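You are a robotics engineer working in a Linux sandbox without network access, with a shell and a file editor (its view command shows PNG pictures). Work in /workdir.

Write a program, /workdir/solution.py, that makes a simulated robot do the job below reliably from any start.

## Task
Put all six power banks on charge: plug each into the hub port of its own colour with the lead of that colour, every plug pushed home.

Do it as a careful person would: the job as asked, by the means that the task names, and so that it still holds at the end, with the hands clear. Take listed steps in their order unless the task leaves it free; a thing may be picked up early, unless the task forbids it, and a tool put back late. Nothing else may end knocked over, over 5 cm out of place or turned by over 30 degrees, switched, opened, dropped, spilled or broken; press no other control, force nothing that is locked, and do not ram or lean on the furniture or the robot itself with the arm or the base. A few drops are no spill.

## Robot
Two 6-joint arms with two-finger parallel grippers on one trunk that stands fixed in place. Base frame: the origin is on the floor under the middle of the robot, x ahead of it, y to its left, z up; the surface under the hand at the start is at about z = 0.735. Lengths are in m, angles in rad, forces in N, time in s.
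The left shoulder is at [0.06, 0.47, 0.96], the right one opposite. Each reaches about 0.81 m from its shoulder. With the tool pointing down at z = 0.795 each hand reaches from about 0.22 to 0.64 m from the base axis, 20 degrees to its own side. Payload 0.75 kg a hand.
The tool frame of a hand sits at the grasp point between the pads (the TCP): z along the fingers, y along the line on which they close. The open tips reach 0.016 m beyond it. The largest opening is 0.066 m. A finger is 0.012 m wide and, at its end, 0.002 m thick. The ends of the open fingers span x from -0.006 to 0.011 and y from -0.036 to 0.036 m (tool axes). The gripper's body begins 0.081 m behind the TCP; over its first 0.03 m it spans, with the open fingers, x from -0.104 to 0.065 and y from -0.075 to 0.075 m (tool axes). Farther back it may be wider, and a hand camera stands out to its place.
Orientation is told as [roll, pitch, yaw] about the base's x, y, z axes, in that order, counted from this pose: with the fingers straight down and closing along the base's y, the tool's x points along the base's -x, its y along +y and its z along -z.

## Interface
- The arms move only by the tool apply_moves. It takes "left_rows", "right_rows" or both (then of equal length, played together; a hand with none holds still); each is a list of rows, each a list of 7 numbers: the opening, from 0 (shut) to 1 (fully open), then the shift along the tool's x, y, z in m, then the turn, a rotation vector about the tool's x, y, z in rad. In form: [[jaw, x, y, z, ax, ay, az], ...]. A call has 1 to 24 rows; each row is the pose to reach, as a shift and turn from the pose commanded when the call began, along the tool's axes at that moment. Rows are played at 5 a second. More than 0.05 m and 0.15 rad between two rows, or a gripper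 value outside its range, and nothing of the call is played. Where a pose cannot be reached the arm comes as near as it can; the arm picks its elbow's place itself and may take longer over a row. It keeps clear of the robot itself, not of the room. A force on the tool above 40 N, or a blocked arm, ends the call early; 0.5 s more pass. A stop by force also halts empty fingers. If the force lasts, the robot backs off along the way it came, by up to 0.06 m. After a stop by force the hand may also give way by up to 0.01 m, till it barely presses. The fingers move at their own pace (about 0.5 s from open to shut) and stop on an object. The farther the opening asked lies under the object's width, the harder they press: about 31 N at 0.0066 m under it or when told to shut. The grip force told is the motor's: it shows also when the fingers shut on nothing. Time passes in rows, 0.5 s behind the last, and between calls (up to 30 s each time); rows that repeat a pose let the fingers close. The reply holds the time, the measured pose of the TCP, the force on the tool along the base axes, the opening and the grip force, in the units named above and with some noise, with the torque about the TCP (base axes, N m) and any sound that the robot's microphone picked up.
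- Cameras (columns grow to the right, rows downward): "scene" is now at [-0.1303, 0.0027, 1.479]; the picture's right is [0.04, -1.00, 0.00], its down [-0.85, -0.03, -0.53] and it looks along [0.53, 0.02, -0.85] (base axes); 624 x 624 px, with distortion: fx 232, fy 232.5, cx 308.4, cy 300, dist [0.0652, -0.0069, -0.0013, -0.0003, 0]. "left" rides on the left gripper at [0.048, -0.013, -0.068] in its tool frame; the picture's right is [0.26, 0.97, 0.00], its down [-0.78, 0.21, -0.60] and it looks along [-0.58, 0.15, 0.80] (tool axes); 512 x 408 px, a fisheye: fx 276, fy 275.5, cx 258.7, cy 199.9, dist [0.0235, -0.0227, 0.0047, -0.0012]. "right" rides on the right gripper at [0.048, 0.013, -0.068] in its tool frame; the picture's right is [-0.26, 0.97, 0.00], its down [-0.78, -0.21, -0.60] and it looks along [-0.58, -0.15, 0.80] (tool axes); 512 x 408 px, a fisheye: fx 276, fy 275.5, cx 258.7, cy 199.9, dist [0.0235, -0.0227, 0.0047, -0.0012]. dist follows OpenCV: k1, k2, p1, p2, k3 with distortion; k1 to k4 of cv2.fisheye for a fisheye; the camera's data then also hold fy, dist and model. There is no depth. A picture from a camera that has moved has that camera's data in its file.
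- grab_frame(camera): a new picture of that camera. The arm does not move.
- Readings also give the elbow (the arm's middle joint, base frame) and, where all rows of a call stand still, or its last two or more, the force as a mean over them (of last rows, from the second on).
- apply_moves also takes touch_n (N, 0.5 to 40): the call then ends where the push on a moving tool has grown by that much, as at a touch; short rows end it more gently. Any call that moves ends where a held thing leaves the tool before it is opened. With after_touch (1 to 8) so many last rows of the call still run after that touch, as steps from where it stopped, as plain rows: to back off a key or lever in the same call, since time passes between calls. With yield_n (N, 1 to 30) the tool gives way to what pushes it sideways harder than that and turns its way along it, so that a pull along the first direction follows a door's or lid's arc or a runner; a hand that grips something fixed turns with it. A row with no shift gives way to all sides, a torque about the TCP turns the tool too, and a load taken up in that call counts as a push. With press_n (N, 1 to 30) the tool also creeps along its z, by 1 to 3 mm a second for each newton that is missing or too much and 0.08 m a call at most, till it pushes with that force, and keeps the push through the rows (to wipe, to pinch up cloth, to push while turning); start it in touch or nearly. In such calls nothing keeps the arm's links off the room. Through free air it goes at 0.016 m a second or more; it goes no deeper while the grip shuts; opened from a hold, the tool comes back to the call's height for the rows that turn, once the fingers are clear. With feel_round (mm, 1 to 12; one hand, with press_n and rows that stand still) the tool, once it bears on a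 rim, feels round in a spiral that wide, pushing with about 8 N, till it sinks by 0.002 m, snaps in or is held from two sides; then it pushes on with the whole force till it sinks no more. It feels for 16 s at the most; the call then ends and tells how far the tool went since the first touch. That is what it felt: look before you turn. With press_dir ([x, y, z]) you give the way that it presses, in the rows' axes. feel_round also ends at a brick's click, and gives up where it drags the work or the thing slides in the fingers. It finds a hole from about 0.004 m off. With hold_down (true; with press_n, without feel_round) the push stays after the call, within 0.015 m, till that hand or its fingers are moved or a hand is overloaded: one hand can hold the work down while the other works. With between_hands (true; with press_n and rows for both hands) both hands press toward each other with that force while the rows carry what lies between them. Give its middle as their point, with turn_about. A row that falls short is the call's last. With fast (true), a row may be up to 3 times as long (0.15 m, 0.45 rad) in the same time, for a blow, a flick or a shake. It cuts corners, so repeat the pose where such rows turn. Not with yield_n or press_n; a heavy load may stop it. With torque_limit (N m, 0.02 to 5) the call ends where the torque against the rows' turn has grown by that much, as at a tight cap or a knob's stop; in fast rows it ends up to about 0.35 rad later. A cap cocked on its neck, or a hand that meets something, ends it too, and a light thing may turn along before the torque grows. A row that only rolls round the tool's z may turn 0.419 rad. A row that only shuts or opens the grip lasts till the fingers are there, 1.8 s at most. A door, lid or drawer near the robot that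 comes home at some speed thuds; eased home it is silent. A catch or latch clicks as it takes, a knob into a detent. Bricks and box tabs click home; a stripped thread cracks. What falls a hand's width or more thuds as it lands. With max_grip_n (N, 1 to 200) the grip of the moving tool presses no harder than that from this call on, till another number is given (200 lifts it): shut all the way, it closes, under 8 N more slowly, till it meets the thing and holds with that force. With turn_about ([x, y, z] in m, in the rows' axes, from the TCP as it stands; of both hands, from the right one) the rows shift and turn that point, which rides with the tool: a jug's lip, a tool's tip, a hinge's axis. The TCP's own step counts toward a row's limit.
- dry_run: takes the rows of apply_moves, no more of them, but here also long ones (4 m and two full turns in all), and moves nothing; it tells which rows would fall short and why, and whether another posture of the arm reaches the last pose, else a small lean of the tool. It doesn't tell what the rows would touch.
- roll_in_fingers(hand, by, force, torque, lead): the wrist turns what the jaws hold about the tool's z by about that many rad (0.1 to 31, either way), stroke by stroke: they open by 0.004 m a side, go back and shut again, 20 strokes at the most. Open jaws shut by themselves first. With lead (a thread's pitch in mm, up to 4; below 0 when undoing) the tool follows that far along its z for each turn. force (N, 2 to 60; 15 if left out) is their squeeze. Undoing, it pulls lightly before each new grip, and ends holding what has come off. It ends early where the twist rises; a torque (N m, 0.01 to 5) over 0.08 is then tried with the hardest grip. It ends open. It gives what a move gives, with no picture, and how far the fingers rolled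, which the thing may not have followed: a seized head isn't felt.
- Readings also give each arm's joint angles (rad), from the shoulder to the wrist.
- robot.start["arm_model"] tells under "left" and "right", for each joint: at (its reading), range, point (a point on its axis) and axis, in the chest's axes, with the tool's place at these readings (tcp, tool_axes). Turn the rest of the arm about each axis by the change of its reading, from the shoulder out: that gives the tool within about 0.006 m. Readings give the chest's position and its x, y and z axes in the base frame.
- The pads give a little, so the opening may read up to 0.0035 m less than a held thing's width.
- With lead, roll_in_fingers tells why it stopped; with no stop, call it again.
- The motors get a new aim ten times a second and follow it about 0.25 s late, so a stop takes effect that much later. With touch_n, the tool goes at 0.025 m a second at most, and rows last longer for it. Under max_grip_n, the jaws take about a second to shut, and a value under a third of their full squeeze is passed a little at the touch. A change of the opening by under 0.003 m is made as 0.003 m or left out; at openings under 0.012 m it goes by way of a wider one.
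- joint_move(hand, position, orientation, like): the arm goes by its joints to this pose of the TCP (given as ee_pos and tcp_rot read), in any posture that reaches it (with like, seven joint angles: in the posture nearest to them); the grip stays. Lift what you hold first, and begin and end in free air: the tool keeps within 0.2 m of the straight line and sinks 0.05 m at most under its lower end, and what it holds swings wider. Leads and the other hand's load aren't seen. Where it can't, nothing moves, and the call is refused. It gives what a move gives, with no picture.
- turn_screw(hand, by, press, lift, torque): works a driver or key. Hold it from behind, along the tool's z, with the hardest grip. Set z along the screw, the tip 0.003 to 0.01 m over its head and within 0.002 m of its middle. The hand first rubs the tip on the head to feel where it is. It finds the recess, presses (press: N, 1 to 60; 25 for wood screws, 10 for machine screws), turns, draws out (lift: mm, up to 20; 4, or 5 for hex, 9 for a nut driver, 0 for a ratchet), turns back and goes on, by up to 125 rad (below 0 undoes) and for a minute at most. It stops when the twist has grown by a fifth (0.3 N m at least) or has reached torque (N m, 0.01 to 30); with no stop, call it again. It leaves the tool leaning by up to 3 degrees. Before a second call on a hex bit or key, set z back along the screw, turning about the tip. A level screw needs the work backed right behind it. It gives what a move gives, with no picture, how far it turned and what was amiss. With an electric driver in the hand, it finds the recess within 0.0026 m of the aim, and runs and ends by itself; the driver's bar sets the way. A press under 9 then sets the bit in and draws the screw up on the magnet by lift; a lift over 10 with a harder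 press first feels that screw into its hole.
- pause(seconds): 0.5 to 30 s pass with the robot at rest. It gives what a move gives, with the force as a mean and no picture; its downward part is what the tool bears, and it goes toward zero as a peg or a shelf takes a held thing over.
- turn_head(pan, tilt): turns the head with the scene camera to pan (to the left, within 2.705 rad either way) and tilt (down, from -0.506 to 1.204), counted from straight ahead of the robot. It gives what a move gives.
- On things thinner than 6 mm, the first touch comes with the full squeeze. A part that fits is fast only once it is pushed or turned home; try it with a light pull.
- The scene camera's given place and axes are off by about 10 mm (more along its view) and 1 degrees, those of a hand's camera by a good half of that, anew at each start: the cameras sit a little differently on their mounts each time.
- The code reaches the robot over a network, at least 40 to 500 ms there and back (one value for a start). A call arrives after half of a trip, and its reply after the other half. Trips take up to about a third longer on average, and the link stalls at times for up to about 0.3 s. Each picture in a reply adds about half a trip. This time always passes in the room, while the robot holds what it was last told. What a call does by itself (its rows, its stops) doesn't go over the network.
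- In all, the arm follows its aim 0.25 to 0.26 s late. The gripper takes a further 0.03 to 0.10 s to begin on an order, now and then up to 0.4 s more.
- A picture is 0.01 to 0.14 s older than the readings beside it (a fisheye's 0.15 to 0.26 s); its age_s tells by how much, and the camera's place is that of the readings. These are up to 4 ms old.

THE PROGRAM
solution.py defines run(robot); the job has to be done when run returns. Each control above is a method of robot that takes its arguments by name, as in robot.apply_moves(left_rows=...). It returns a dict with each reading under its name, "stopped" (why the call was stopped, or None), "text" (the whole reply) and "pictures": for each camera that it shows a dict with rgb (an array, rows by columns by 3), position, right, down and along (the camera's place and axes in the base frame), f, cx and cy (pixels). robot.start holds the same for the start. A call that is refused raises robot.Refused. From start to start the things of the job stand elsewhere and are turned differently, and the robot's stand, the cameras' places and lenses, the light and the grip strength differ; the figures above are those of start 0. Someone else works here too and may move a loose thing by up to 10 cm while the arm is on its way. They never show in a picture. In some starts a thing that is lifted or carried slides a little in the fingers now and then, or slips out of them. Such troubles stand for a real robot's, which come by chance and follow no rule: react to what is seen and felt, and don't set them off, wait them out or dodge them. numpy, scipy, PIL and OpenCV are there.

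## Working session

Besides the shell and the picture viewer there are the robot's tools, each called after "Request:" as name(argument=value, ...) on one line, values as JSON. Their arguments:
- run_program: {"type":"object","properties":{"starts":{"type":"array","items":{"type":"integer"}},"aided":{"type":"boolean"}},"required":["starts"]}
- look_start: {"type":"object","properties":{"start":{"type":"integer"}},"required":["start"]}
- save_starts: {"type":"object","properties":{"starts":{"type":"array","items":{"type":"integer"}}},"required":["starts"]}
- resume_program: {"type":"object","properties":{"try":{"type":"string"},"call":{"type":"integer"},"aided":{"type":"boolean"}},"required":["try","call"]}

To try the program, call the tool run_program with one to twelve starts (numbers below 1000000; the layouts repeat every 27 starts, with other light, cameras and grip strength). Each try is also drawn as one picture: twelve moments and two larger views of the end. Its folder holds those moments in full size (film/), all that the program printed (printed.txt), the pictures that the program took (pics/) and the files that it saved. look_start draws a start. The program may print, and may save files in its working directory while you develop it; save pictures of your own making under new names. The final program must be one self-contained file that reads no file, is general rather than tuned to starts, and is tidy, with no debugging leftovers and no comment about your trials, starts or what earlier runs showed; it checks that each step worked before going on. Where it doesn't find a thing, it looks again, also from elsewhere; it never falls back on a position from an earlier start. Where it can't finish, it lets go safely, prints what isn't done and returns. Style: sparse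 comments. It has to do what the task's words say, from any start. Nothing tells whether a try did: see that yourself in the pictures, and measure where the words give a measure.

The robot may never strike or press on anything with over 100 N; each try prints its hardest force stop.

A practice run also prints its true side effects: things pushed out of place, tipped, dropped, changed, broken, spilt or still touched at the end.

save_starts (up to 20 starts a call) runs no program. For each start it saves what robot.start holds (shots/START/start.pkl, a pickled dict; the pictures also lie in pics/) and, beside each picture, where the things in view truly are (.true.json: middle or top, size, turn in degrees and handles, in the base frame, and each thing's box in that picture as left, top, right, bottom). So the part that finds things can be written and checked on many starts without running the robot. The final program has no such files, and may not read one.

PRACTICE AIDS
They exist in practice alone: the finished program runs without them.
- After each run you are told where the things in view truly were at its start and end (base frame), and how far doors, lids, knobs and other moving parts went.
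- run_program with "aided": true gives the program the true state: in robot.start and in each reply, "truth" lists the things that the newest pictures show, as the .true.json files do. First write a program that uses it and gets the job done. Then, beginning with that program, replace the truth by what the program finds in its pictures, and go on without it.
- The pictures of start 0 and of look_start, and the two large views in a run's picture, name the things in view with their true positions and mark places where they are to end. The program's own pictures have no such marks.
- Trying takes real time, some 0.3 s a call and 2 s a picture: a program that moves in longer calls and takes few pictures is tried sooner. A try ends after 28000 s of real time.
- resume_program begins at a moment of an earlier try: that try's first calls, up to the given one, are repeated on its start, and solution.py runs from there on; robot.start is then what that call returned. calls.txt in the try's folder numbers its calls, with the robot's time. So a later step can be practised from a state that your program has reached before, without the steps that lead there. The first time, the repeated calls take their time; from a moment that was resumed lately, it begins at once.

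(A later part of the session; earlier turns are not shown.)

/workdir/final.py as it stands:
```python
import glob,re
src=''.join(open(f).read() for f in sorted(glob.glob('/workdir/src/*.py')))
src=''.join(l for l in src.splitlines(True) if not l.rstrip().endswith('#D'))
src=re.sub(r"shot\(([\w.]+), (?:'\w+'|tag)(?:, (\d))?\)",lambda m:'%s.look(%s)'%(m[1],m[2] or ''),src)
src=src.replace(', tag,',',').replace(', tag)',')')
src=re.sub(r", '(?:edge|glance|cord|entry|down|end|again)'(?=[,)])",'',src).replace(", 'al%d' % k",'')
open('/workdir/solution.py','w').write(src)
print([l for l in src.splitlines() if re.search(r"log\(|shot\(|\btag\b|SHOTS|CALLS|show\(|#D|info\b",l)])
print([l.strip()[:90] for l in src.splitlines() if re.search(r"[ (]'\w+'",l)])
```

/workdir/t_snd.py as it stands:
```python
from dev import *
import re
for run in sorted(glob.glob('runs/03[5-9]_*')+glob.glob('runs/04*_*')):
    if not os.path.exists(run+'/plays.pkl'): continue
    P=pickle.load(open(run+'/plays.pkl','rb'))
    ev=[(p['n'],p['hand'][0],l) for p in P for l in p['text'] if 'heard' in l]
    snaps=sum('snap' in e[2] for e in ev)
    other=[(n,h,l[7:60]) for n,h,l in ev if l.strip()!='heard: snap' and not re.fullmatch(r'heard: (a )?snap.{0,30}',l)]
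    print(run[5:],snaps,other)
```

```bash
cd /workdir; cp -r src tmp/src_045; python3 t_snd.py | grep ^045; python3 summ.py 045 -q | grep -v "^ L5.T \[[0-9]*\] FERRY [a-z]* [a-z]* [0-9]* \[[^]]*\] [-0-9]* [-0-9,]* [0-9.]* width [0-9.]* STEP" | cut -c1-260
```

```text
045_start101 12 []
045_start102 12 []
045_start103 12 []
045_start104 12 []
045_start124 12 []
045_start138 12 []
045_start86 12 []
045_start87 12 []
045_start88 12 []
045_start89 12 []
045_start92 12 []
045_start93 12 []
== 045_start101
 !! [25] EDGE [254. 296.]
 L55T  L55T  !! [49] NOTE yellow is in the lane of red
 L54T  !! [51] NOTE draw wide yellow plug 0.50 0.00 [43.5 41.4] bend [250.8 248.3 737. ]
 !! [51] NOTE draw narrow yellow plug 3.14 0.00 [ 43.6 -41.2] bend [250.8 248.3 737. ]
[51] yW c0.50 l 0.12 RELAY: m1 n.98 o.96 STEP yW
 L54T  !! [67] NOTE yellow is in the lane of red
[257] yN c0.06 l 0.35: m1 n1 o.95 al2 push<16.0,3.1> al2 push<16.0,9.2>* seat(50,0.98,0.5) HOME yN
[372] gN c0.02 l 0.45: m1 n.98 o.74 SLID al2 push<18.0,5.4>* seat(50,1.00,-1.5) HOME gN
[675] wN c0.00 r 0.45: m.86 n.92 o.94 al2 push<9.5,2.1> al2 push<9.5,3.> al3 push<18.0,5.2>* seat(45,0.90,0.1) HOME wN
 seat(65,1.00,-0.7) seat(51,1.00,-1.1) seat(65,1.00,-0.) seat(51,1.00,-0.6) seat(64,1.00,-0.) seat(49,0.96,-0.7) seat(65,1.00,-0.1) seat(50,1.00,-1.1) seat(43,0.98,0.) seat(46,0.92,0.7) seat(48,0.83,-0.4) seat(45,0.87,-0.4) CHECKED 12 769
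RESULT 12 home; tries 18 missing
== 045_start102
 !! [26] EDGE [248. 242.]
 L54T  !! [374] NOTE pink lies on blue
 L56T  !! [500] NOTE white is in the lane of pink
[700] wN c0.00 r 0.45: m.82 n.93 o.92 SLID al5 push<14.0,7.4>* seat(39,0.75,0.3) HOME wN
 seat(64,1.00,-0.2) seat(51,1.00,-0.1) seat(64,1.00,0.2) seat(50,0.98,0.2) seat(64,1.00,0.) seat(50,1.00,0.) seat(59,0.97,0.2) seat(49,0.98,0.3) seat(62,0.97,0.) seat(49,0.96,0.1) seat(60,0.91,-0.2) seat(38,0.72,-0.2) CHECKED 12 767
RESULT 12 home; tries 20 missing
== 045_start103
 !! [24] EDGE [254. 248.]
 L54T  !! [51] NOTE yellow is in the lane of red
 L54T [487] pW c0.25 r 0.35: m1 n.92 o.77 SLID al3 push<16.0,8.3>* seat(38,1.00,-0.2) HOME pW
[636] wN c0.11 r 0.35: m.89 n.83 o.77 SLID al2 push<14.0,9.1>* seat(46,0.88,-0.) HOME wN
 seat(64,1.00,-0.3) seat(42,0.84,0.7) seat(63,1.00,0.2) seat(50,0.98,0.1) seat(65,1.00,-0.1) seat(50,0.98,-0.3) seat(53,1.00,-0.4) seat(51,1.00,-0.2) seat(53,1.00,-0.2) seat(51,1.00,-0.2) seat(62,0.94,-0.3) seat(45,0.87,-0.4) CHECKED 12 698
RESULT 12 home; tries 18 missing
== 045_start104
 !! [26] EDGE [252. 244.]
 L56T  !! [53] NOTE yellow lies on red
[151] rN c0.07 l 0.35: m1 n.98 o.82 SLID al3 push<14.0,4.1> seat(50,1.00,0.) HOME rN
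[347] gN c0.24 l 0.55: m.98 n.76 o.70 SLID al3 push<18.0,7.7>* seat(46,0.96,0.5) HOME gN
 L55T [511] pW c0.00 r 0.45: m1 n.97 o.86 al8 push<9.5,1.6> al4 push<18.0,9.7>* seat(61,1.00,-0.) HOME pW
[579] pN c0.00 r 0.45: m.95 n.85 o.66 al9 !! [616] could not line up the narrow pink plug
[751] wN c0.00 r 0.45: m.95 n.89 o.90 SLID SLID al3 push<16.0,9.3>* seat(47,0.92,0.1) HOME wN
 seat(65,1.00,-0.5) seat(48,0.96,-0.8) seat(63,0.98,-0.) seat(49,0.98,-0.) seat(60,0.94,-0.1) seat(50,1.00,0.5) seat(58,1.00,-0.) seat(51,1.00,-1.3) seat(64,1.00,-0.1) seat(50,0.98,0.1) seat(60,0.92,-0.4) seat(48,0.91,-0.5) CHECKED 12 815
RESULT 12 home; tries 19 missing
== 045_start124
 !! [24] EDGE [252. 256.]
[114] rN c0.92 l 0.45 RELAY: m1 n.90 o.76 STEP rN
[244] yN c2.34 r 0.55: m.92 n.74 o.73 SLID al3 push<16.0,8.6>* seat(44,0.94,1.) HOME yN
 L54T [497] FERRY pink right 26 [ -50 -160] -0 6,-1 0.69 width 0.0 !! [499] missed the pink cord
 L54T  !! [524] NOTE draw wide pink plug 0.66 0.00 [54.3 25.6] bend [ 204.9 -580.2  737. ]
 !! [524] NOTE draw narrow pink plug 0.56 0.00 [59.6  6.8] bend [ 204.9 -580.2  737. ]
[524] pN c0.56 r 0.0 RELAY: m.97 n.95 o.95 STEP pN
 L56T [570] pW c0.00 r 0.45: m.97 n.86 o.73 SLID al2 push<18.0,10.2>* seat(57,1.00,0.4) HOME pW
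[692] wN c0.00 r 0.45: m.95 n.91 o.81 al2 push<9.5,2.> al3 push<9.5,1.4> al5 push<14.0,6.5>* seat(40,0.78,0.4) HOME wN
 seat(63,1.00,-1.2) seat(39,0.81,-1.1) seat(61,1.00,0.1) seat(44,0.94,0.3) seat(46,0.98,-0.2) seat(50,1.00,-0.2) seat(50,1.00,-0.1) seat(46,0.92,0.1) seat(61,1.00,-0.1) seat(47,0.94,0.1) seat(53,0.93,-0.4) seat(42,0.81,-0.3) CHECKED 12 784
RESULT 12 home; tries 20 missing
== 045_start138
 !! [24] EDGE [200. 202.]
 L53T [53] FERRY red left 26 [-50 64] -0 -5,0 0.81 width 0.0 !! [55] missed the red cord
 L54T [84] FERRY red left 27 [-50 64] -0 -6,-2 0.82 width 1.5 SHORT ['stopped in row 2 (left hand): the held thing left the tool; th !! [86] the left hand was stopped
 L54T  !! [112] NOTE draw wide red plug 0.12 0.00 [29.   7.8] bend [236.5 255.4 737. ]
 !! [112] NOTE draw narrow red plug 0.22 0.00 [44.8 -3.7] bend [236.5 255.4 737. ]
[112] rW c0.12 l 0.0 RELAY: m.98 n.96 o.96 STEP rW
 L54T [358] FERRY green left 27 [-50 -33] -0 -7,-5 0.86 width 0.0 !! [360] missed the green cord
 L54T [385] FERRY green left 27 [-50 -33] -0 -7,-5 0.92 width 0.0 !! [387] missed the green cord
 L54T  !! [412] NOTE draw wide green plug 0.34 0.00 [49.7 33.6] bend [231.9 311.9 737. ]
 !! [412] NOTE draw narrow green plug 0.20 0.00 [43.2 12.5] bend [231.9 311.9 737. ]
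[412] gN c0.20 l 0.0 RELAY: m.97 n1 o.97 STEP gN
[589] bN c0.00 r 0.45: m1 n.85 o.79 SLID al3 push<18.0,8.7>* seat(49,0.98,0.7) HOME bN
 L54T  L53T  !! [627] NOTE white is in the lane of pink
 L56T  !! [629] NOTE draw wide white plug 1.01 0.00 [ 35.9 -27.1] bend [ 196.5 -221.3  737. ]
 !! [629] NOTE draw narrow white plug 0.70 0.00 [ 47.2 -37. ] bend [ 196.5 -221.3  737. ]
[629] wN c0.70 r 0.45 RELAY: m.97 n.91 o.85 STEP wN
 L53T  !! [644] NOTE white is in the lane of pink
 L56T [646] FERRY white right 28 [ 10 -276] -0 -7,-6 0.88 width 0.0 !! [648] missed the white cord
 L53T  !! [679] NOTE white is in the lane of pink
 seat(64,1.00,-0.6) seat(51,1.00,-0.) seat(63,0.98,0.3) seat(48,0.98,0.3) seat(51,0.98,-0.3) seat(51,1.00,-0.) seat(55,1.00,0.) seat(51,1.00,0.2) seat(64,1.00,-0.1) seat(51,1.00,-0.7) seat(59,0.91,-0.4) seat(44,0.85,-0.3) CHECKED 12 973
RESULT 12 home; tries 27 missing
== 045_start86
 !! [26] EDGE [302. 298.]
 L56T  !! [373] NOTE pink lies on blue
 L55T [603] wW c0.32 r 0.25: m.91 n.83 o.78 SLID al3 push<14.0,5.2>* seat(54,0.83,-0.3) HOME wW
 seat(52,0.81,-0.2) seat(50,1.00,-1.) seat(64,1.00,0.1) seat(51,1.00,0.2) seat(64,1.00,-0.7) seat(42,0.88,0.5) seat(64,1.00,0.1) seat(50,0.98,-0.5) seat(59,1.00,-0.7) seat(48,0.96,-0.) seat(63,0.95,-0.4) seat(46,0.88,-1.2) CHECKED 12 716
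RESULT 12 home; tries 18 missing
== 045_start87
 !! [24] EDGE [302. 298.]
 L53T  !! [49] NOTE yellow is in the lane of red
[350] gN c0.84 r 0.65: m.89 n.76 o.70 SLID al6 push<16.0,7.>* seat(40,0.87,1.3) HOME gN
 L54F  L54F  L53T [395] FERRY blue right 26 [ -65 -104] -17 -2,7 0.93 width 2.1 STEP bW
 L54T  !! [497] NOTE white is in the lane of pink
[610] pN c0.00 r 0.45: m.93 n.91 o.77 SLID al5 push<16.0,7.8>* seat(49,0.98,0.5) HOME pN
 L55T [655] wW c0.06 r 0.45: m.93 n.76 o.71 SLID al3 push<16.0,9.8>* seat(53,0.82,-0.5) HOME wW
 seat(64,1.00,-0.5) seat(50,1.00,-0.7) seat(64,1.00,-0.1) seat(49,1.00,-0.4) seat(63,1.00,0.1) seat(47,0.96,0.) seat(58,0.98,0.1) seat(52,1.00,-0.4) seat(63,1.00,-0.1) seat(49,0.96,0.2) seat(60,0.92,-0.5) seat(41,0.79,-0.4) CHECKED 12 761
RESULT 12 home; tries 18 missing
== 045_start88
 !! [24] EDGE [250. 252.]
 L53T  !! [53] NOTE green lies on red
 L55T [300] gW c0.11 r 0.35: m.99 n.83 o.89 al4 push<9.5,0.9> al4 push<14.0,10.1>* seat(62,1.00,0.5) HOME gW
[447] bN c0.00 r 0.45: m.98 n.81 o.77 SLID al3 push<16.0,6.4>* seat(50,1.00,0.6) HOME bN
 seat(64,1.00,-0.) seat(51,1.00,-0.9) seat(64,1.00,0.) seat(51,1.00,0.3) seat(65,1.00,0.) seat(50,1.00,0.2) seat(65,1.00,0.2) seat(51,1.00,0.8) seat(65,1.00,0.) seat(52,1.00,-1.9) seat(61,0.92,-0.3) seat(47,0.89,-0.8) CHECKED 12 702
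RESULT 12 home; tries 17 missing
== 045_start89
 !! [26] EDGE [300. 298.]
 seat(65,1.00,-0.2) seat(50,0.96,-1.4) seat(63,0.97,0.1) seat(50,0.98,-0.2) seat(64,0.98,-0.1) seat(50,1.00,-0.5) seat(63,1.00,0.1) seat(43,0.88,0.3) seat(63,1.00,-0.2) seat(48,0.96,-0.3) seat(58,0.95,-0.5) seat(48,0.92,-1.2) CHECKED 12 717
RESULT 12 home; tries 17 missing
== 045_start92
 !! [24] EDGE [250. 256.]
 L56T  !! [254] NOTE white is in the lane of green
[346] gN c0.00 r 0.45: m1 n.75 o.66 SLID al2 push<16.0,8.4>* seat(48,0.96,0.8) HOME gN
[437] bN c0.00 r 0.45: m.91 n.75 o.64 SLID al5 push<16.0,8.2>* seat(40,0.80,0.4) HOME bN
 L55T [582] wW c0.72 r 0.12: m.84 n.74 o.76 SLID al4 push<14.0,8.>* seat(54,0.77,-0.3) HOME wW
[626] wN c0.01 r 0.45: m.85 n.80 o.78 SLID al5 push<14.0,7.4>* seat(39,0.72,0.1) HOME wN
 seat(64,1.00,-0.2) seat(50,1.00,-0.2) seat(41,1.00,-0.1) seat(50,0.98,1.) seat(44,0.90,-0.1) seat(48,0.94,0.5) seat(51,1.00,0.) seat(44,0.86,0.6) seat(61,1.00,-0.1) seat(49,0.96,-1.6) seat(64,0.91,-0.5) seat(42,0.79,-0.7) CHECKED 12 693
RESULT 12 home; tries 18 missing
== 045_start93
 !! [25] EDGE [250. 252.]
 L56T  !! [162] NOTE draw wide yellow plug 0.97 0.00 [59.7  5.9] bend [184.  293.4 737. ]
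 !! [162] NOTE draw narrow yellow plug 1.47 0.00 [59.8  4.8] bend [184.  293.4 737. ]
[162] yW c0.97 l 0.0 RELAY: m.98 n.94 o.99 STEP yW
[353] gN c0.02 l 0.45: m.97 n.96 o.81 SLID al4 push<9.5,2.1> al2 push<16.0,8.7>* seat(49,0.96,0.3) HOME gN
 L56T  !! [403] NOTE white is in the lane of blue
[492] bN c0.34 l 0.55: m.93 n.87 o.93 SLID al3 push<16.0,8.5>* seat(47,0.98,-0.3) HOME bN
[594] pN c0.32 r 0.65: m.92 n.86 o.77 SLID al4 push<16.0,7.4>* seat(43,0.93,0.7) HOME pN
 seat(65,1.00,-0.5) seat(50,0.98,-0.2) seat(64,1.00,0.1) seat(51,1.00,-0.6) seat(62,0.97,-0.) seat(50,0.98,0.1) seat(64,1.00,-0.1) seat(50,1.00,-0.3) seat(50,1.00,-0.) seat(48,0.98,0.3) seat(50,0.89,-0.3) seat(44,0.85,-0.4) CHECKED 12 746
RESULT 12 home; tries 19 missing
```

```bash
cd /workdir; python3 final.py; python3 lint.py; wc -l solution.py; sed -n 1,330p solution.py
```

```text
['            log = np.log(rgb + 8)']
['return f"{(\'wide\', \'narrow\')[key[1]]} {COLOURS[key[0]]} plug"']
undefined {}
unused ['run']
set only []
no attr []
2195 solution.py
"""Puts six power banks on charge: each lead's wide plug into the hub, its narrow plug into the bank."""
from collections import Counter, namedtuple
from contextlib import contextmanager, suppress
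from itertools import product

import cv2
import numpy as np
from scipy.ndimage import gaussian_filter1d, map_coordinates
from scipy.spatial import KDTree
from scipy.spatial.transform import Rotation

DEG = np.pi / 180
TABLE = 0.735
COLOURS = ("red", "yellow", "green", "blue", "pink", "white")
WHITE = 5
DOWN = np.diag([-1.0, 1.0, -1.0])
EX, EY, EZ = np.eye(3)


# ---------------------------------------------------------------- geometry

def pose(p=(0, 0, 0), R=None):
    T = np.eye(4)
    T[:3, 3] = p
    if R is not None:
        T[:3, :3] = R
    return T


def rot(v):
    return cv2.Rodrigues(np.array(v, float))[0]


def rotvec(R):
    return Rotation.from_matrix(R[:3, :3]).as_rotvec()


def inv(T):
    return pose(-T[:3, :3].T @ T[:3, 3], T[:3, :3].T)


def put(T, X):
    return np.asarray(X, float) @ T[:3, :3].T + T[:3, 3]


def twist(x):
    return pose(x[:3], rot(x[3:6]))


def untwist(T):
    return np.r_[T[:3, 3], rotvec(T)]


def flat(x, y, z, yaw):
    return pose((x, y, z), rot((0, 0, yaw)))


def moved(T, by):
    return pose(T[:3, 3] + by, T[:3, :3])


def heading(T):
    return np.arctan2(T[1, 0], T[0, 0])


def corners(lo, hi):
    return np.array([(x, y, z) for x in (lo[0], hi[0]) for y in (lo[1], hi[1]) for z in (lo[2], hi[2])])


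def wrap(a):
    return (a + np.pi) % (2 * np.pi) - np.pi


def norm(v):
    return float(np.linalg.norm(v))


def ramp(v, lo, hi):
    return np.clip((v - lo) / (hi - lo), 0, 1)


# ---------------------------------------------------------------- pictures

class Picture:
    def __init__(self, data):
        self.rgb = np.asarray(data["rgb"]).astype(np.float32)
        self.h, self.w = self.rgb.shape[:2]
        self.f = np.array([data["f"], data.get("fy", data["f"])])
        self.c = np.array([data["cx"], data["cy"]])
        self.k = np.r_[np.asarray(data.get("dist", ()), float), np.zeros(5)][:5]
        self.fisheye = data.get("model") == "fisheye"
        u, _, v = np.linalg.svd(np.array([data["right"], data["down"], data["along"]], float).T)
        self.told = pose(data["position"], u @ v)
        self.cam = self.told
        self.hidden = np.zeros((self.h, self.w), bool)
        self._maps = None

    def project(self, X):
        """Pixels of points given in the camera's axes."""
        k = self.k
        if self.fisheye:
            r = np.hypot(X[..., 0], X[..., 1]) + 1e-12
            t = np.arctan2(r, X[..., 2])
            s = np.minimum(t * t, 2.0)
            xy = X[..., :2] * (t * (1 + s * (k[0] + s * (k[1] + s * (k[2] + s * k[3])))) / r)[..., None]
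        else:
            z = np.maximum(X[..., 2], 1e-3)
            a, b = X[..., 0] / z, X[..., 1] / z
            s = np.minimum(a * a + b * b, 5.0)
            g = 1 + s * (k[0] + s * (k[1] + s * k[4]))
            xy = np.stack([a * g + 2 * k[2] * a * b + k[3] * (s + 2 * a * a),
                           b * g + k[2] * (s + 2 * b * b) + 2 * k[3] * a * b], -1)
        return xy * self.f + self.c

    def pixels(self, X):
        return self.project(put(inv(self.cam), X))

    def inside(self, uv, margin=2):
        ok = (uv > margin).all(-1) & (uv[..., 0] < self.w - 1 - margin) & (uv[..., 1] < self.h - 1 - margin)
        if self.fisheye:
            ok &= np.linalg.norm(uv - self.c, axis=-1) < 0.555 * self.w - margin
        return ok

    def lookup(self, image, uv):
        u = np.clip(np.rint(uv[..., 0]).astype(int), 0, self.w - 1)
        v = np.clip(np.rint(uv[..., 1]).astype(int), 0, self.h - 1)
        return image[..., v, u]

    def outline(self, corners, grow=0):
        """The pixels that a convex body covers."""
        t = np.linspace(0, 1, 9)[:, None, None, None]
        P = put(inv(self.cam), (corners[:, None] * t + corners[None] * (1 - t)).reshape(-1, 3))
        mask = np.zeros((self.h, self.w), np.uint8)
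        P = P[P[:, 2] > 0.002]
        if len(P):
            cv2.fillConvexPoly(mask, cv2.convexHull(np.rint(8 * self.project(P)).astype(np.int32)), 1, shift=3)
        return cv2.dilate(mask, cv2.getStructuringElement(cv2.MORPH_ELLIPSE, (2 * grow + 1,) * 2)) > 0

    def sees(self, uv, margin=2):
        return self.inside(uv, margin) & ~self.lookup(self.hidden, uv)

    @property
    def maps(self):
        """How much each pixel looks like each colour, judged against the table's wood."""
        if self._maps is None:
            rgb = cv2.GaussianBlur(self.rgb, (0, 0), 0.7)
            log = np.log(rgb + 8)
            a, b = log[..., 0] - log[..., 1], log[..., 2] - log[..., 1]
            wood = (a > 0.02) & (a < 0.3) & (b < -0.08) & (b > -0.4) & (rgb[..., 1] > 110)
            if wood.sum() > 200:
                wood &= rgb[..., 1] >= np.percentile(rgb[..., 1][wood], 40)
                a0, b0, blue = np.median(a[wood]), np.median(b[wood]), np.median(rgb[..., 2][wood])
            else:
                a0, b0, blue = 0.14, -0.21, 150.0
            a, b = a - a0, b - b0
            hue, strength = np.degrees(np.arctan2(b, a)), np.hypot(a, b)
            lit = ramp(rgb.max(-1), 35, 55)
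            maps = [ramp(abs((hue - mid + 180) % 360 - 180), half + 8, half) * ramp(strength, lo, 1.6 * lo) * lit
                    for mid, half, lo in ((3, 14, 0.3), (-90, 20, 0.28), (-155, 20, 0.25), (123, 17, 0.36), (48, 18, 0.2))]
            # In bright light, yellow's red and green are both clipped.
            maps[1] = np.maximum(maps[1], ramp(rgb[..., 1], 244, 250) * ramp(b, -0.06, -0.12))
            table = ((abs(a) < 0.1) & (b < 0.06) & (b > -0.15) & (rgb[..., 2] > 0.3 * blue)).astype(np.float32)
            shade = (cv2.blur(table * rgb[..., 2], (41, 41)) + 0.1 * blue) / (cv2.blur(table, (41, 41)) + 0.1)
            fringe = cv2.dilate(maps[COLOURS.index("blue")], np.ones((5, 5)))
            maps.append(ramp(b, 0.09, 0.15) * ramp(strength, 0.5, 0.4) * ramp(a, 0.08, 0.02)
                        * ramp(rgb[..., 2] / np.minimum(shade, blue), 0.62, 0.87) * (1 - fringe))
            self._maps = np.array(maps, np.float32)
        return self._maps

    def clutter(self):
        """Where cords or plugs lie; white counts only near sharp edges, which glare doesn't have."""
        contrast = cv2.morphologyEx(cv2.GaussianBlur(self.rgb[..., 2], (0, 0), 1), cv2.MORPH_GRADIENT, np.ones((5, 5)))
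        return np.maximum(self.maps[:WHITE].max(0), self.maps[WHITE] * (contrast > 12))

    def from_above(self, image, xs, ys, z):
        """The image as it falls on a level plane; rows follow x and columns y."""
        X, Y = np.meshgrid(xs, ys, indexing="ij")
        uv = self.pixels(np.stack([X, Y, np.full_like(X, z)], -1)).astype(np.float32)
        return cv2.remap(image, uv[..., 0], uv[..., 1], cv2.INTER_LINEAR), self.sees(uv)


# ---------------------------------------------------------------- fitting models to pictures

class Edges:
    """Points on a model's edges: place, way along, way out, and the colour mix that drops outward (zero: any)."""

    def __init__(self):
        self.rows = []

    def add(self, a, b, count, out, tint=(0, 0, 0), group=0, part=0):
        a, b = np.asarray(a, float), np.asarray(b, float)
        rows = np.tile([*a, *((b - a) / norm(b - a)), *out, *tint, group, part], (count, 1))
        rows[:, :3] += np.outer((np.arange(count) + 0.5) / count, b - a)
        self.rows.append(rows)

    def add_box(self, eye, lo, hi, radius, spacing, tint, group, part=0, lit=False):
        """The outline of a box with rounded edges; if `lit`, only its top face shows the tint."""
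        lo, hi = np.add(lo, radius), np.subtract(hi, radius)
        for k, along in enumerate(np.eye(3)):
            i, j = (k + 1) % 3, (k + 2) % 3
            for a, b in ((-1, -1), (-1, 1), (1, -1), (1, 1)):
                p, corner = lo.copy(), np.zeros(3)
                p[i], p[j], corner[i], corner[j] = (hi if a > 0 else lo)[i], (hi if b > 0 else lo)[j], a, b
                ray = eye - p
                facing = corner * ray > radius
                out = np.zeros(3)
                out[i], out[j] = -ray[j], ray[i]
                out /= norm(out)
                ends, count = np.array([p, p + (hi[k] - lo[k]) * along]), max(2, round((hi[k] - lo[k]) / spacing))
                if facing.sum() == 1:
                    out *= np.sign(out @ corner)
                    if not lit or facing[2] and corner[2] > 0:
                        self.add(*ends + radius * out, count, out, tint, group, part)
                    elif abs(out) @ (~facing * (hi - lo)) > 0.003:
                        self.add(*ends + radius * out, count, out, (0, 0, 0), group, part)
                elif lit and facing.sum() == 2 and corner[2] > 0:
                    self.add(*ends + radius * corner / 2 ** 0.5, count, -out * np.sign(out[2]), tint, group, part)

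    def array(self):
        return np.vstack([np.zeros((0, 14))] + self.rows)


def find_edges(pic, uv, normal, tint, reach):
    s = np.arange(-reach - 2, reach + 2.01, 0.5)
    q = (uv[:, None] + s[None, :, None] * normal[:, None]).astype(np.float32)
    slope = -2 * gaussian_filter1d(cv2.remap(pic.rgb, q[..., 0], q[..., 1], cv2.INTER_CUBIC), 1.3, axis=1, order=1, mode="nearest")
    f = np.where(tint.any(1)[:, None], (slope * tint[:, None]).sum(-1), np.linalg.norm(slope, axis=-1) / 1.5)
    a, b, c = f[:, 3:-5], f[:, 4:-4], f[:, 5:-3]
    rank = np.where((b >= a) & (b > c), np.maximum(b, 0) ** 0.7 * np.exp(-0.6 * (s[4:-4] / reach) ** 2), 0)
    i, k = np.arange(len(uv)), rank.argmax(1)
    a, b, c = a[i, k], b[i, k], c[i, k]
    found = rank[i, k] > 0
    return s[k + 4] + found * 0.25 * (a - c) / np.minimum(a - 2 * b + c, -1e-6), found * ramp(b, 2.0, 8.0)


class Fit:
    """Moves a model from the pose X, by a twist about `pivot` with the spread `sigma`, till its edges lie on the pictures'.

    views: (picture, camera pose, function giving the visible edges for the model's pose in the camera).
    slack: (part, direction, spread) for parts that may shift by themselves.  Each group of edges may grow a little.
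    """

    def __init__(self, views, X, pivot, sigma, reaches, start=None, slack=(), groups=0, grow=0.3):
        n = 6 + len(slack)
        sigma = np.r_[sigma, [s[2] for s in slack], [grow] * groups]
        x = np.zeros(len(sigma))
        if start is not None:
            x[:6] = untwist(inv(pivot) @ start @ inv(X) @ pivot)
        placed = lambda x: pivot @ twist(x) @ inv(pivot) @ X
        self.share, self.count = 0.0, 0
        good = ()
        for reach in reaches:
            J, r, w = [], [], []
            for pic, cam, edges_of in views:
                M = inv(cam) @ placed(x)
                E = edges_of(M)
                ways = np.array([np.outer(E[:, 13] == part, way) for part, way, _ in slack]).reshape(len(slack), len(E), 3)
                P = put(M, E[:, :3] + np.tensordot(x[6:n], ways, 1))
                seen = pic.sees(pic.project(P), 3)
                if not seen.any():
                    continue
                E, P, ways = E[seen], P[seen], ways[:, seen]
                uv = pic.project(P)
                D = np.stack([(pic.project(P + 1e-5 * e) - uv) / 1e-5 for e in np.eye(3)], -1)
                t = np.einsum("nij,nj->ni", D, E[:, 3:6] @ M[:3, :3].T)
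                normal = t[:, ::-1] * (1, -1) / np.linalg.norm(t, axis=1, keepdims=True)
                g = np.einsum("ni,nij->nj", normal, D)
                side = np.where((g * (E[:, 6:9] @ M[:3, :3].T)).sum(1) < 0, -1.0, 1.0)[:, None]
                normal, g = normal * side, g * side
                grown = E[:, 12:13] == np.arange(1, groups + 1)
                shift, weight = find_edges(pic, uv + normal * (grown @ x[n:])[:, None], normal, E[:, 9:12], reach)
                F = inv(cam) @ pivot
                arm = P - put(F, x[:3])
                J.append(np.hstack([g @ F[:3, :3], np.cross(arm, g) @ F[:3, :3], np.einsum("knj,nj->nk", ways, g @ M[:3, :3]), grown]))
                r.append(shift)
                w.append(weight)
            if not J:
                break
            J, r, w = np.vstack(J), np.concatenate(r), np.concatenate(w)
            step, scale = np.zeros(len(x)), max(0.3 * reach, 0.4)
            for k in range(8):
                W = w / (1 + ((r - J @ step) / (scale * (1 + 3 * 0.4 ** k))) ** 2) ** 2 / (1.5 * scale) ** 2
                H = J.T @ (W[:, None] * J) + np.diag(sigma ** -2.0)
                step = np.linalg.solve(H, J.T @ (W * r) - x / sigma ** 2)
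            x = x + step
            good = (abs(r - J @ step) < 0.8) & (w > 0.3)
            self.count, self.share = int(good.sum()), float(good.mean())
        self.pose, self.slack = placed(x), x[6:n]
        self.merit = self.count - 0.5 * (len(good) - self.count) - 0.5 * norm(x / sigma) ** 2


def twists(x):
    T = np.tile(np.eye(4), (len(x), 1, 1))
    T[:, :3, :3], T[:, :3, 3] = Rotation.from_rotvec(x[:, 3:]).as_matrix(), x[:, :3]
    return T


def search(score, X, pivot, sigma, stages, tries=1200):
    """The pose near X that scores best: a seeded random search that narrows in stages."""
    rng = np.random.default_rng(1)
    x = rng.normal(size=(4 * tries, 6)) * sigma
    x[0] = 0
    for k, stage in enumerate(stages):
        T = pivot @ twists(x) @ (inv(pivot) @ X)
        value = score(T, stage) - 0.002 * ((x / sigma) ** 2).sum(1)
        top = np.argsort(-value)[:tries // 20]
        best = T[top[0]], value[top[0]]
        elite = x[top]
        jitter = (elite[rng.integers(len(top), size=tries)] - elite[rng.integers(len(top), size=tries)]) * rng.uniform(0, 0.7, (tries, 1))
        x = elite[(len(top) * rng.random(tries) ** 2).astype(int)] + jitter + rng.normal(size=(tries, 6)) * sigma * 0.2 * 0.7 ** k
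        x[:len(top)] = elite
    return best


def put_all(T, X):
    return np.einsum("kij,nj->kni", T[:, :3, :3], X, optimize=True) + T[:, None, :3, 3]


# ---------------------------------------------------------------- the fingers as their own camera sees them

TIP = 0.016


def finger_corner(width, side, which, z):
    """A point at height z on a long edge of a finger, in the tool's axes."""
    d = TIP - z
    x = -0.0049 - 0.36 * d if which.startswith("front") else 0.0049 + 0.2 * d
    out = 0.0017 + 0.443 * d if which.endswith("out") else 0.1 * d
    return np.array([x, side * (width / 2 + out), z])
```

```bash
cd /workdir; sed -n 330,480p solution.py; sed -n '/^# -* .*cord/,/^# -* the arms/p' solution.py; grep -n "#" solution.py | grep -v "^[0-9]*:# ----" | cut -c1-170
```

```text
def finger_edges(width, M):
    E, dark = Edges(), (-0.33, -0.33, -0.33)
    for side in (1, -1):
        at = lambda which, z: finger_corner(width, side, which, z)
        if side * inv(M)[1, 3] < width / 2 - 0.003:
            E.add(at("front", 0.014), at("front", -0.035), 25, -EX, dark, 1)
            E.add(at("front", TIP) + 0.0015 * EX, at("back", TIP) - 0.0015 * EX, 8, EZ, dark, 1)
        E.add(at("back out", 0.014), at("back out", -0.022), 20, (1, side, 0), dark, 1)
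    return E.array()


def finger_shadow(pic, mount, width, grow, sides=(1, -1)):
    """The pixels that the fingers cover."""
    mask = np.zeros((pic.h, pic.w), np.uint8)
    profile = ((-0.02, -0.026), (0.013, -0.026), (0.02, -0.033), (0.024, -0.042), (0.023, -0.05), (0.016, -0.06), (-0.033, -0.062))
    for side in sides:
        blade = [finger_corner(width, side, w, z) for w in ("front", "back", "back out", "front out") for z in (TIP, -0.03)]
        root = [(x, side * (width / 2 + out), z) for x, z in profile for out in (0.1 * (TIP - z), 0.028)]
        for corners in (np.array(blade), np.array(root)):
            t = np.linspace(0, 1, 21)[:, None, None, None]
            P = put(inv(mount), (corners[:, None] * t + corners[None] * (1 - t)).reshape(-1, 3))
            shown = (P[:, 2] > 0.002) & (np.linalg.norm(P, axis=1) > 0.03)
            outline = cv2.convexHull(np.rint(8 * pic.project(P[shown])).astype(np.int32))
            cv2.fillConvexPoly(mask, outline, 1, shift=3)
    return cv2.dilate(mask, cv2.getStructuringElement(cv2.MORPH_ELLIPSE, (2 * grow + 1,) * 2)) > 0


def fit_mount(shots, told):
    """The camera's true pose in the tool's axes, from pictures of the fingers at several openings."""
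    probes = []
    for pic, width in shots:
        dark = ramp(pic.rgb.max(-1), 110, 80).astype(np.float32)
        within, beside = [], []
        for side in (1, -1):
            for z in (0.014, 0.01, 0.005, 0, -0.008, -0.016, -0.024):
                f, b, c = (finger_corner(width, side, w, z) for w in ("front", "back", "back out"))
                within += [f + 0.001 * EX, b, 0.9 * c + 0.1 * b]
                beside += [f - (0.002, side * 0.002, 0), c + (0.002, side * 0.003, 0)]
            beside += [(x, side * width / 2, 0.0205) for x in (-0.005, 0, 0.005)]
        probes.append((pic, {k: cv2.GaussianBlur(dark, (0, 0), k) for k in (8, 4, 2)}, np.array(within), np.array(beside)))

    def score(T, k):
        return sum(pic.lookup(dark[k], pic.project(put_all(T, a))).mean(1) - pic.lookup(dark[k], pic.project(put_all(T, b))).mean(1)
                   for pic, dark, a, b in probes)

    sigma = np.r_[[0.009] * 3, [0.011] * 3]
    rough, _ = search(score, inv(told), pose(), sigma, (8, 8, 4, 4, 2, 2), 600)
    views = [(pic, pose(), lambda M, w=width: finger_edges(w, M)) for pic, width in shots]
    return Fit(views, inv(told), pose(), sigma, (8, 5, 3, 2, 1.5), start=rough, groups=1, grow=0.2)


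# ---------------------------------------------------------------- the station
# Its frame: on the table under the middle of the hub's front, x into the hub, y to the left.

PORT_Y = 0.154 - 0.056 * np.arange(6)
PORT_Z = 0.028
BANK_Y = PORT_Y - 0.028
BANK_X, BANK_Z, BANK_TOP = 0.0504, 0.074, 0.0864


def station_from_afar(pic):
    """The station's pose to about a centimetre, from the row of coloured banks and patches."""
    cell = 0.003
    xs, ys = np.arange(0.1, 1.0, cell), np.arange(-0.6, 0.6, cell)
    maps = pic.maps[:WHITE]
    layers = []
    for z, spots in ((BANK_TOP, [(x, y, k) for k in range(WHITE) for x in (0.055, 0.075, 0.1, 0.125, 0.14) for y in BANK_Y[k:k + 1]]),
                     (PORT_Z, [(0, PORT_Y[k] + d, k) for k in range(WHITE) for d in (-0.011, 0.011)])):
        layers.append(([cv2.GaussianBlur(pic.from_above(m, xs, ys, TABLE + z)[0], (0, 0), 1.2) for m in maps], spots))
    pad, best = 75, (0, None)
    for yaw in np.arange(-40, 40.1, 1.5) * DEG:
        score = np.zeros((WHITE, len(xs) - 2 * pad, len(ys) - 2 * pad), np.float32)
        for images, spots in layers:
            for x, y, k in spots:
                i, j = np.rint(rot((0, 0, yaw))[:2, :2] @ (x, y) / cell).astype(int) + pad
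                score[k] += images[k][i:i + score.shape[1], j:j + score.shape[2]] / 7
        total = np.sqrt(score).mean(0)
        i, j = np.unravel_index(total.argmax(), total.shape)
        if total[i, j] > best[0]:
            best = (total[i, j], flat(xs[i + pad], ys[j + pad], TABLE, yaw))
    return best


def bank_offset(pic, station, colour):
    """The sideways shift from where a bank's top is expected to where a picture shows it."""
    top = lattice((0.065, BANK_Y[colour] - 0.011, BANK_TOP), (0.11, BANK_Y[colour] + 0.011, BANK_TOP), 0.002)
    shifts = np.outer(np.linspace(-0.03, 0.03, 61), station[:3, 1])
    uv = pic.pixels(put(station, top) + shifts[:, None])
    shown = np.where(pic.sees(uv), pic.lookup(pic.maps[colour], uv), 0.4).mean(1)
    return shifts[(shown - 3 * np.linalg.norm(shifts, axis=1)).argmax()]


TINTS = np.array([[1, -0.55, -0.55], [0.4, 0.5, -1.1], [-0.7, 1.1, -0.4], [-0.6, -0.3, 1], [1, -1, 0.2], [0.2, 0.3, 0.5]])


def port_edges():
    E = Edges()
    for k in range(6):
        for centre, half, counts, cut, sign, group, part in (
                ((0, PORT_Y[k], PORT_Z), (0.017, 0.0137), (9, 7), 0.003, 1, 1, 0),
                ((-0.0003, PORT_Y[k], PORT_Z), (0.0073, 0.0034), (5, 2), 0.001, -1, 2 + k, 0),
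                ((BANK_X, BANK_Y[k], BANK_Z), (0.0053, 0.0025), (4, 2), 0.0008, -1, 8 + k, 1 + k)):
            for out, along, a, b, count in ((EZ, EY, half[1], half[0], counts[0]), (EY, EZ, half[0], half[1], counts[1])):
                for side in (1, -1):
                    mid = centre + side * a * out
                    E.add(mid - (b - cut) * along, mid + (b - cut) * along, count, side * out, sign * TINTS[k], group, part)
    return E.array()


PORT_EDGES = port_edges()


def station_edges(M, shifts, filled):
    """The edges of the patches, of the ports that aren't filled, of the banks and of the hub's front corners."""
    eye, banks, hub = inv(M)[:3, 3], Edges(), Edges()
    ray = PORT_EDGES[:, :3] - eye
    ports = PORT_EDGES[(ray[:, 0] > 0.25 * np.linalg.norm(ray, axis=1)) & ~np.isin(PORT_EDGES[:, 12], [2 + 6 * kind + k for k, kind in filled])]
    for k in np.flatnonzero(abs(BANK_Y - eye[1]) < 0.13):
        banks.add_box(eye, (BANK_X, BANK_Y[k] - 0.0115, 0.05), (0.146, BANK_Y[k] + 0.0115, BANK_TOP), 0.0033, 0.007, TINTS[k], 14, 1 + k)
    hub.add_box(eye, (0, -0.185, 0), (0.16, 0.185, 0.05), 0.0025, 0.005, (-0.33, -0.33, -0.33), 15)
    banks, hub = banks.array(), hub.array()
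    E = np.vstack([ports, banks[(banks[:, 2] > 0.081) | (banks[:, 2] > 0.072) & (banks[:, 0] < 0.06)],
                   hub[(hub[:, 0] < 0.035) & (abs(hub[:, 4]) < 0.1) & (hub[:, 2] > 0.003)]])
    E[:, 1] += np.r_[0, shifts][E[:, 13].astype(int)]
    return E


def station_search(pic, S, pivot, sigma, filled=()):
    """The station's pose in a hand camera's picture, roughly, from its colours and those of the plugs in it."""
    spots, colour, sign = [], [], []
    for k in range(6):
        on = [(0, PORT_Y[k] + y, PORT_Z + z) for y, z in ((-0.012, 0.009), (0.012, 0.009), (-0.012, -0.009), (0.012, -0.009))]
        on += [(BANK_X, BANK_Y[k] + y, BANK_Z + 0.007) for y in (-0.007, 0.007)] + [(x, BANK_Y[k], BANK_TOP) for x in (0.06, 0.138)]
        off = [(0, PORT_Y[k] + y, PORT_Z + z) for y, z in ((-0.023, 0), (0.023, 0), (0, 0.02))]
        off += [(BANK_X - 0.003, BANK_Y[k], BANK_Z - 0.018)]
        on += [put(port(key), (x, 0, 0.002)) for key in filled if key[0] == k for x in (-0.006, -0.02)]
        spots, colour, sign = spots + on + off, colour + [k] * len(on + off), sign + [1] * len(on) + [-0.5] * len(off)
    spots, colour, sign = np.array(spots), np.array(colour), np.array(sign)
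    maps = {k: np.array([cv2.GaussianBlur(m, (0, 0), k) ** (0.5 if k > 3 else 1) for m in pic.maps]) for k in (9, 5, 2)}

    def score(T, k):
        uv = pic.project(put_all(inv(pic.cam) @ T, spots))
        u, v = np.clip(np.rint(uv[..., 0]).astype(int), 0, pic.w - 1), np.clip(np.rint(uv[..., 1]).astype(int), 0, pic.h - 1)
        value = np.where(pic.sees(uv), maps[k][colour, v, u], 0.3)
        return (value * (sign if k < 9 else sign > 0)).sum(1) / 48

    return search(score, S, pivot, sigma, (9, 9, 5, 5, 5, 2, 2, 2))


# ---------------------------------------------------------------- the cords

CORD = 0.26
CORD_Z = TABLE + 0.002
LINK = 0.005


def boot_end(X, kind):
    return put(X, -(BODY[kind][0] + BOOT[0]) * EX)


def follow_cord(pics, colour, starts, ways, length, edge):
    """The line of a cord, one point a link, from one of the starts on as far as the pictures agree on it; from one picture it is level."""
    rng, gains, solid = np.random.default_rng(1), [], len(pics) > 1
    for pic in pics:
        own = cv2.GaussianBlur(pic.maps[colour], (0, 0), 1.2 + solid)
        broad = cv2.erode(pic.maps[colour], np.ones((15, 15)))
        covered = cv2.dilate(np.delete(pic.maps, colour, 0).max(0), np.ones((3, 3)))
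        gains.append(np.maximum(np.minimum(own / 0.8, 1) - 0.5 * cv2.dilate(broad, np.ones((15, 15))), 0.3 * covered))
    ways = np.resize(ways, (480, 3))
    paths, score = (np.resize(starts, (480, 3)) + rng.normal(size=(480, 3)) * (0.003, 0.003, 0.002 * solid))[:, None], np.zeros(480)
    best = (0.0, paths[0])
    for _ in range(int(length / LINK)):
        parent = np.arange(6000) % len(paths)
        bend = rng.normal(size=(len(parent), 3)) * (0.17, 0.17, 0.1 * solid)
        way = ways[parent] + bend
        way /= np.linalg.norm(way, axis=1, keepdims=True)
        tip = paths[parent, -1] + LINK * way
        tip[:, 2] = np.where(tip[:, 0] > edge - 0.005, np.maximum(tip[:, 2], CORD_Z), tip[:, 2])
        shown = np.array([np.where(pic.sees(uv), pic.lookup(gain, uv), np.nan) for pic, gain in zip(pics, gains) for uv in [pic.pixels(tip)]])
        count, votes = np.isfinite(shown).sum(0), np.sqrt(shown)
        spared = 0.8 * (count > 2)
        mean = (np.nansum(votes, 0) - spared * np.nan_to_num(votes, nan=1).min(0)) / np.maximum(count - spared, 1)
        match = mean ** 4 * (1 - way[:, 2] ** 2)
        lifted = 0.1 * ramp(tip[:, 2] - CORD_Z, 0, 0.01) + ramp(tip[:, 2] - TABLE, 0.09, 0.2)
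        value = score[parent] + (match - 0.2) * np.minimum(count / (1 + solid), 1) ** 2 - 0.03 - 1.2 * (bend ** 2).sum(1) - lifted
        order = np.argsort(-value)
        keep = order[np.sort(np.unique(np.rint(tip[order] / 0.0015), axis=0, return_index=True)[1])[:500]]
        paths, score = np.concatenate([paths[parent[keep]], tip[keep, None]], 1), value[keep]
        ways = (paths[:, -1] - paths[:, -2]) / LINK
        if score[0] > best[0]:
            best = (score[0], paths[0])
    return best[1]


def lead_line(pic, colour, plugs, edge):
    """The line of a cord on the table, from one of the plugs (pose, kind) on, and whether it reaches the other."""
    ends, lines = [np.r_[boot_end(*plug)[:2], CORD_Z] for plug in plugs], []
    for k, (X, _) in enumerate(plugs):
        line = follow_cord([pic], colour, [ends[k]], [-X[:3, 0] * (1, 1, 0)], CORD + 0.05, edge)
        gaps = np.linalg.norm(line[48:59] - ends[k - 1], axis=1)
        if len(plugs) == 2 and len(gaps) and gaps.min() < 0.012:
            return line[:49 + gaps.argmin()], True
        lines.append(line[:round(CORD / LINK) + 2])
    return max(lines, key=len), False


def middle(line):
    return max(len(line), round(CORD / LINK)) // 2


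def across(line):
    sideways = np.cross(np.gradient(line, axis=0), EZ)
    return sideways / (np.linalg.norm(sideways, axis=1, keepdims=True) + 1e-9)


def lying_on(pic, colour, line, others):
    """The one of the other colours that hides a stretch of the cord, if any."""
    fine = np.concatenate([np.linspace(a, b, 5, endpoint=False) for a, b in zip(line, line[1:])])
    uv = pic.pixels(fine[:, None] + np.linspace(-0.004, 0.004, 17)[:, None] * across(fine)[:, None])
    shown = pic.lookup(pic.maps, uv).sum(-1) * pic.sees(uv).all(-1)
    usual = np.median(shown[colour])
    hides = {other: ((shown[colour] < 0.45 * usual) & (shown[other] > 0.5 * usual)).sum() for other in others}
    return max((other for other in others if hides[other] > 1), key=hides.get, default=None)


def cord_crowding(pics, line):
    """For each point of a cord, a cost for what else lies where the fingers would go, and for not being seen."""
    beside = line[:, None] + np.r_[-0.014:-0.0055:0.001, 0.006:0.0145:0.001][:, None] * across(line)[:, None]
    busy = np.mean([pic.lookup(pic.clutter(), pic.pixels(beside)).mean(1) + 0.1 * ~pic.sees(pic.pixels(line)) for pic in pics], 0)
    return 8 * gaussian_filter1d(busy, 1.5)


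# ---------------------------------------------------------------- the arms
160:            # In bright light, yellow's red and green are both clipped.
384:# Its frame: on the table under the middle of the hub's front, x into the hub, y to the left.
482:# A plug's frame: in the middle of the face that the blade stands on, x along the blade, z out of a broad side.
515:    # Drop points that lie in front of another part of the plug, or behind it.
771:        # By how much each joint trails its command when it last went down (row 0) or up (row 1).
1182:    # A lead that is left short of its berth has to lie where the right hand can take it on.
1213:    # The lift slants away from the robot's platform, whose edge could catch the hanging plugs.
1316:SURE = 3  # a plug that hasn't snapped in counts as home only after hard pushes with so many different grips
1362:    # ------------------------------------------------------------ getting about
1399:            # A hanging cord is laid out to one side; lowered straight down it would kink.
1418:    # ------------------------------------------------------------ setting up
1487:    # ------------------------------------------------------------ finding plugs
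1570:    # ------------------------------------------------------------ choosing the next step
1644:    # ------------------------------------------------------------ taking and carrying
1717:        # A leaning hand keeps the cord by its lower finger; the upper one would pass over it.
1849:    # ------------------------------------------------------------ plugging in
1963:                # Fingertips that reach the plug's face meet the hub before the plug is home; that takes a new grip.
2087:    # ------------------------------------------------------------ the whole
```

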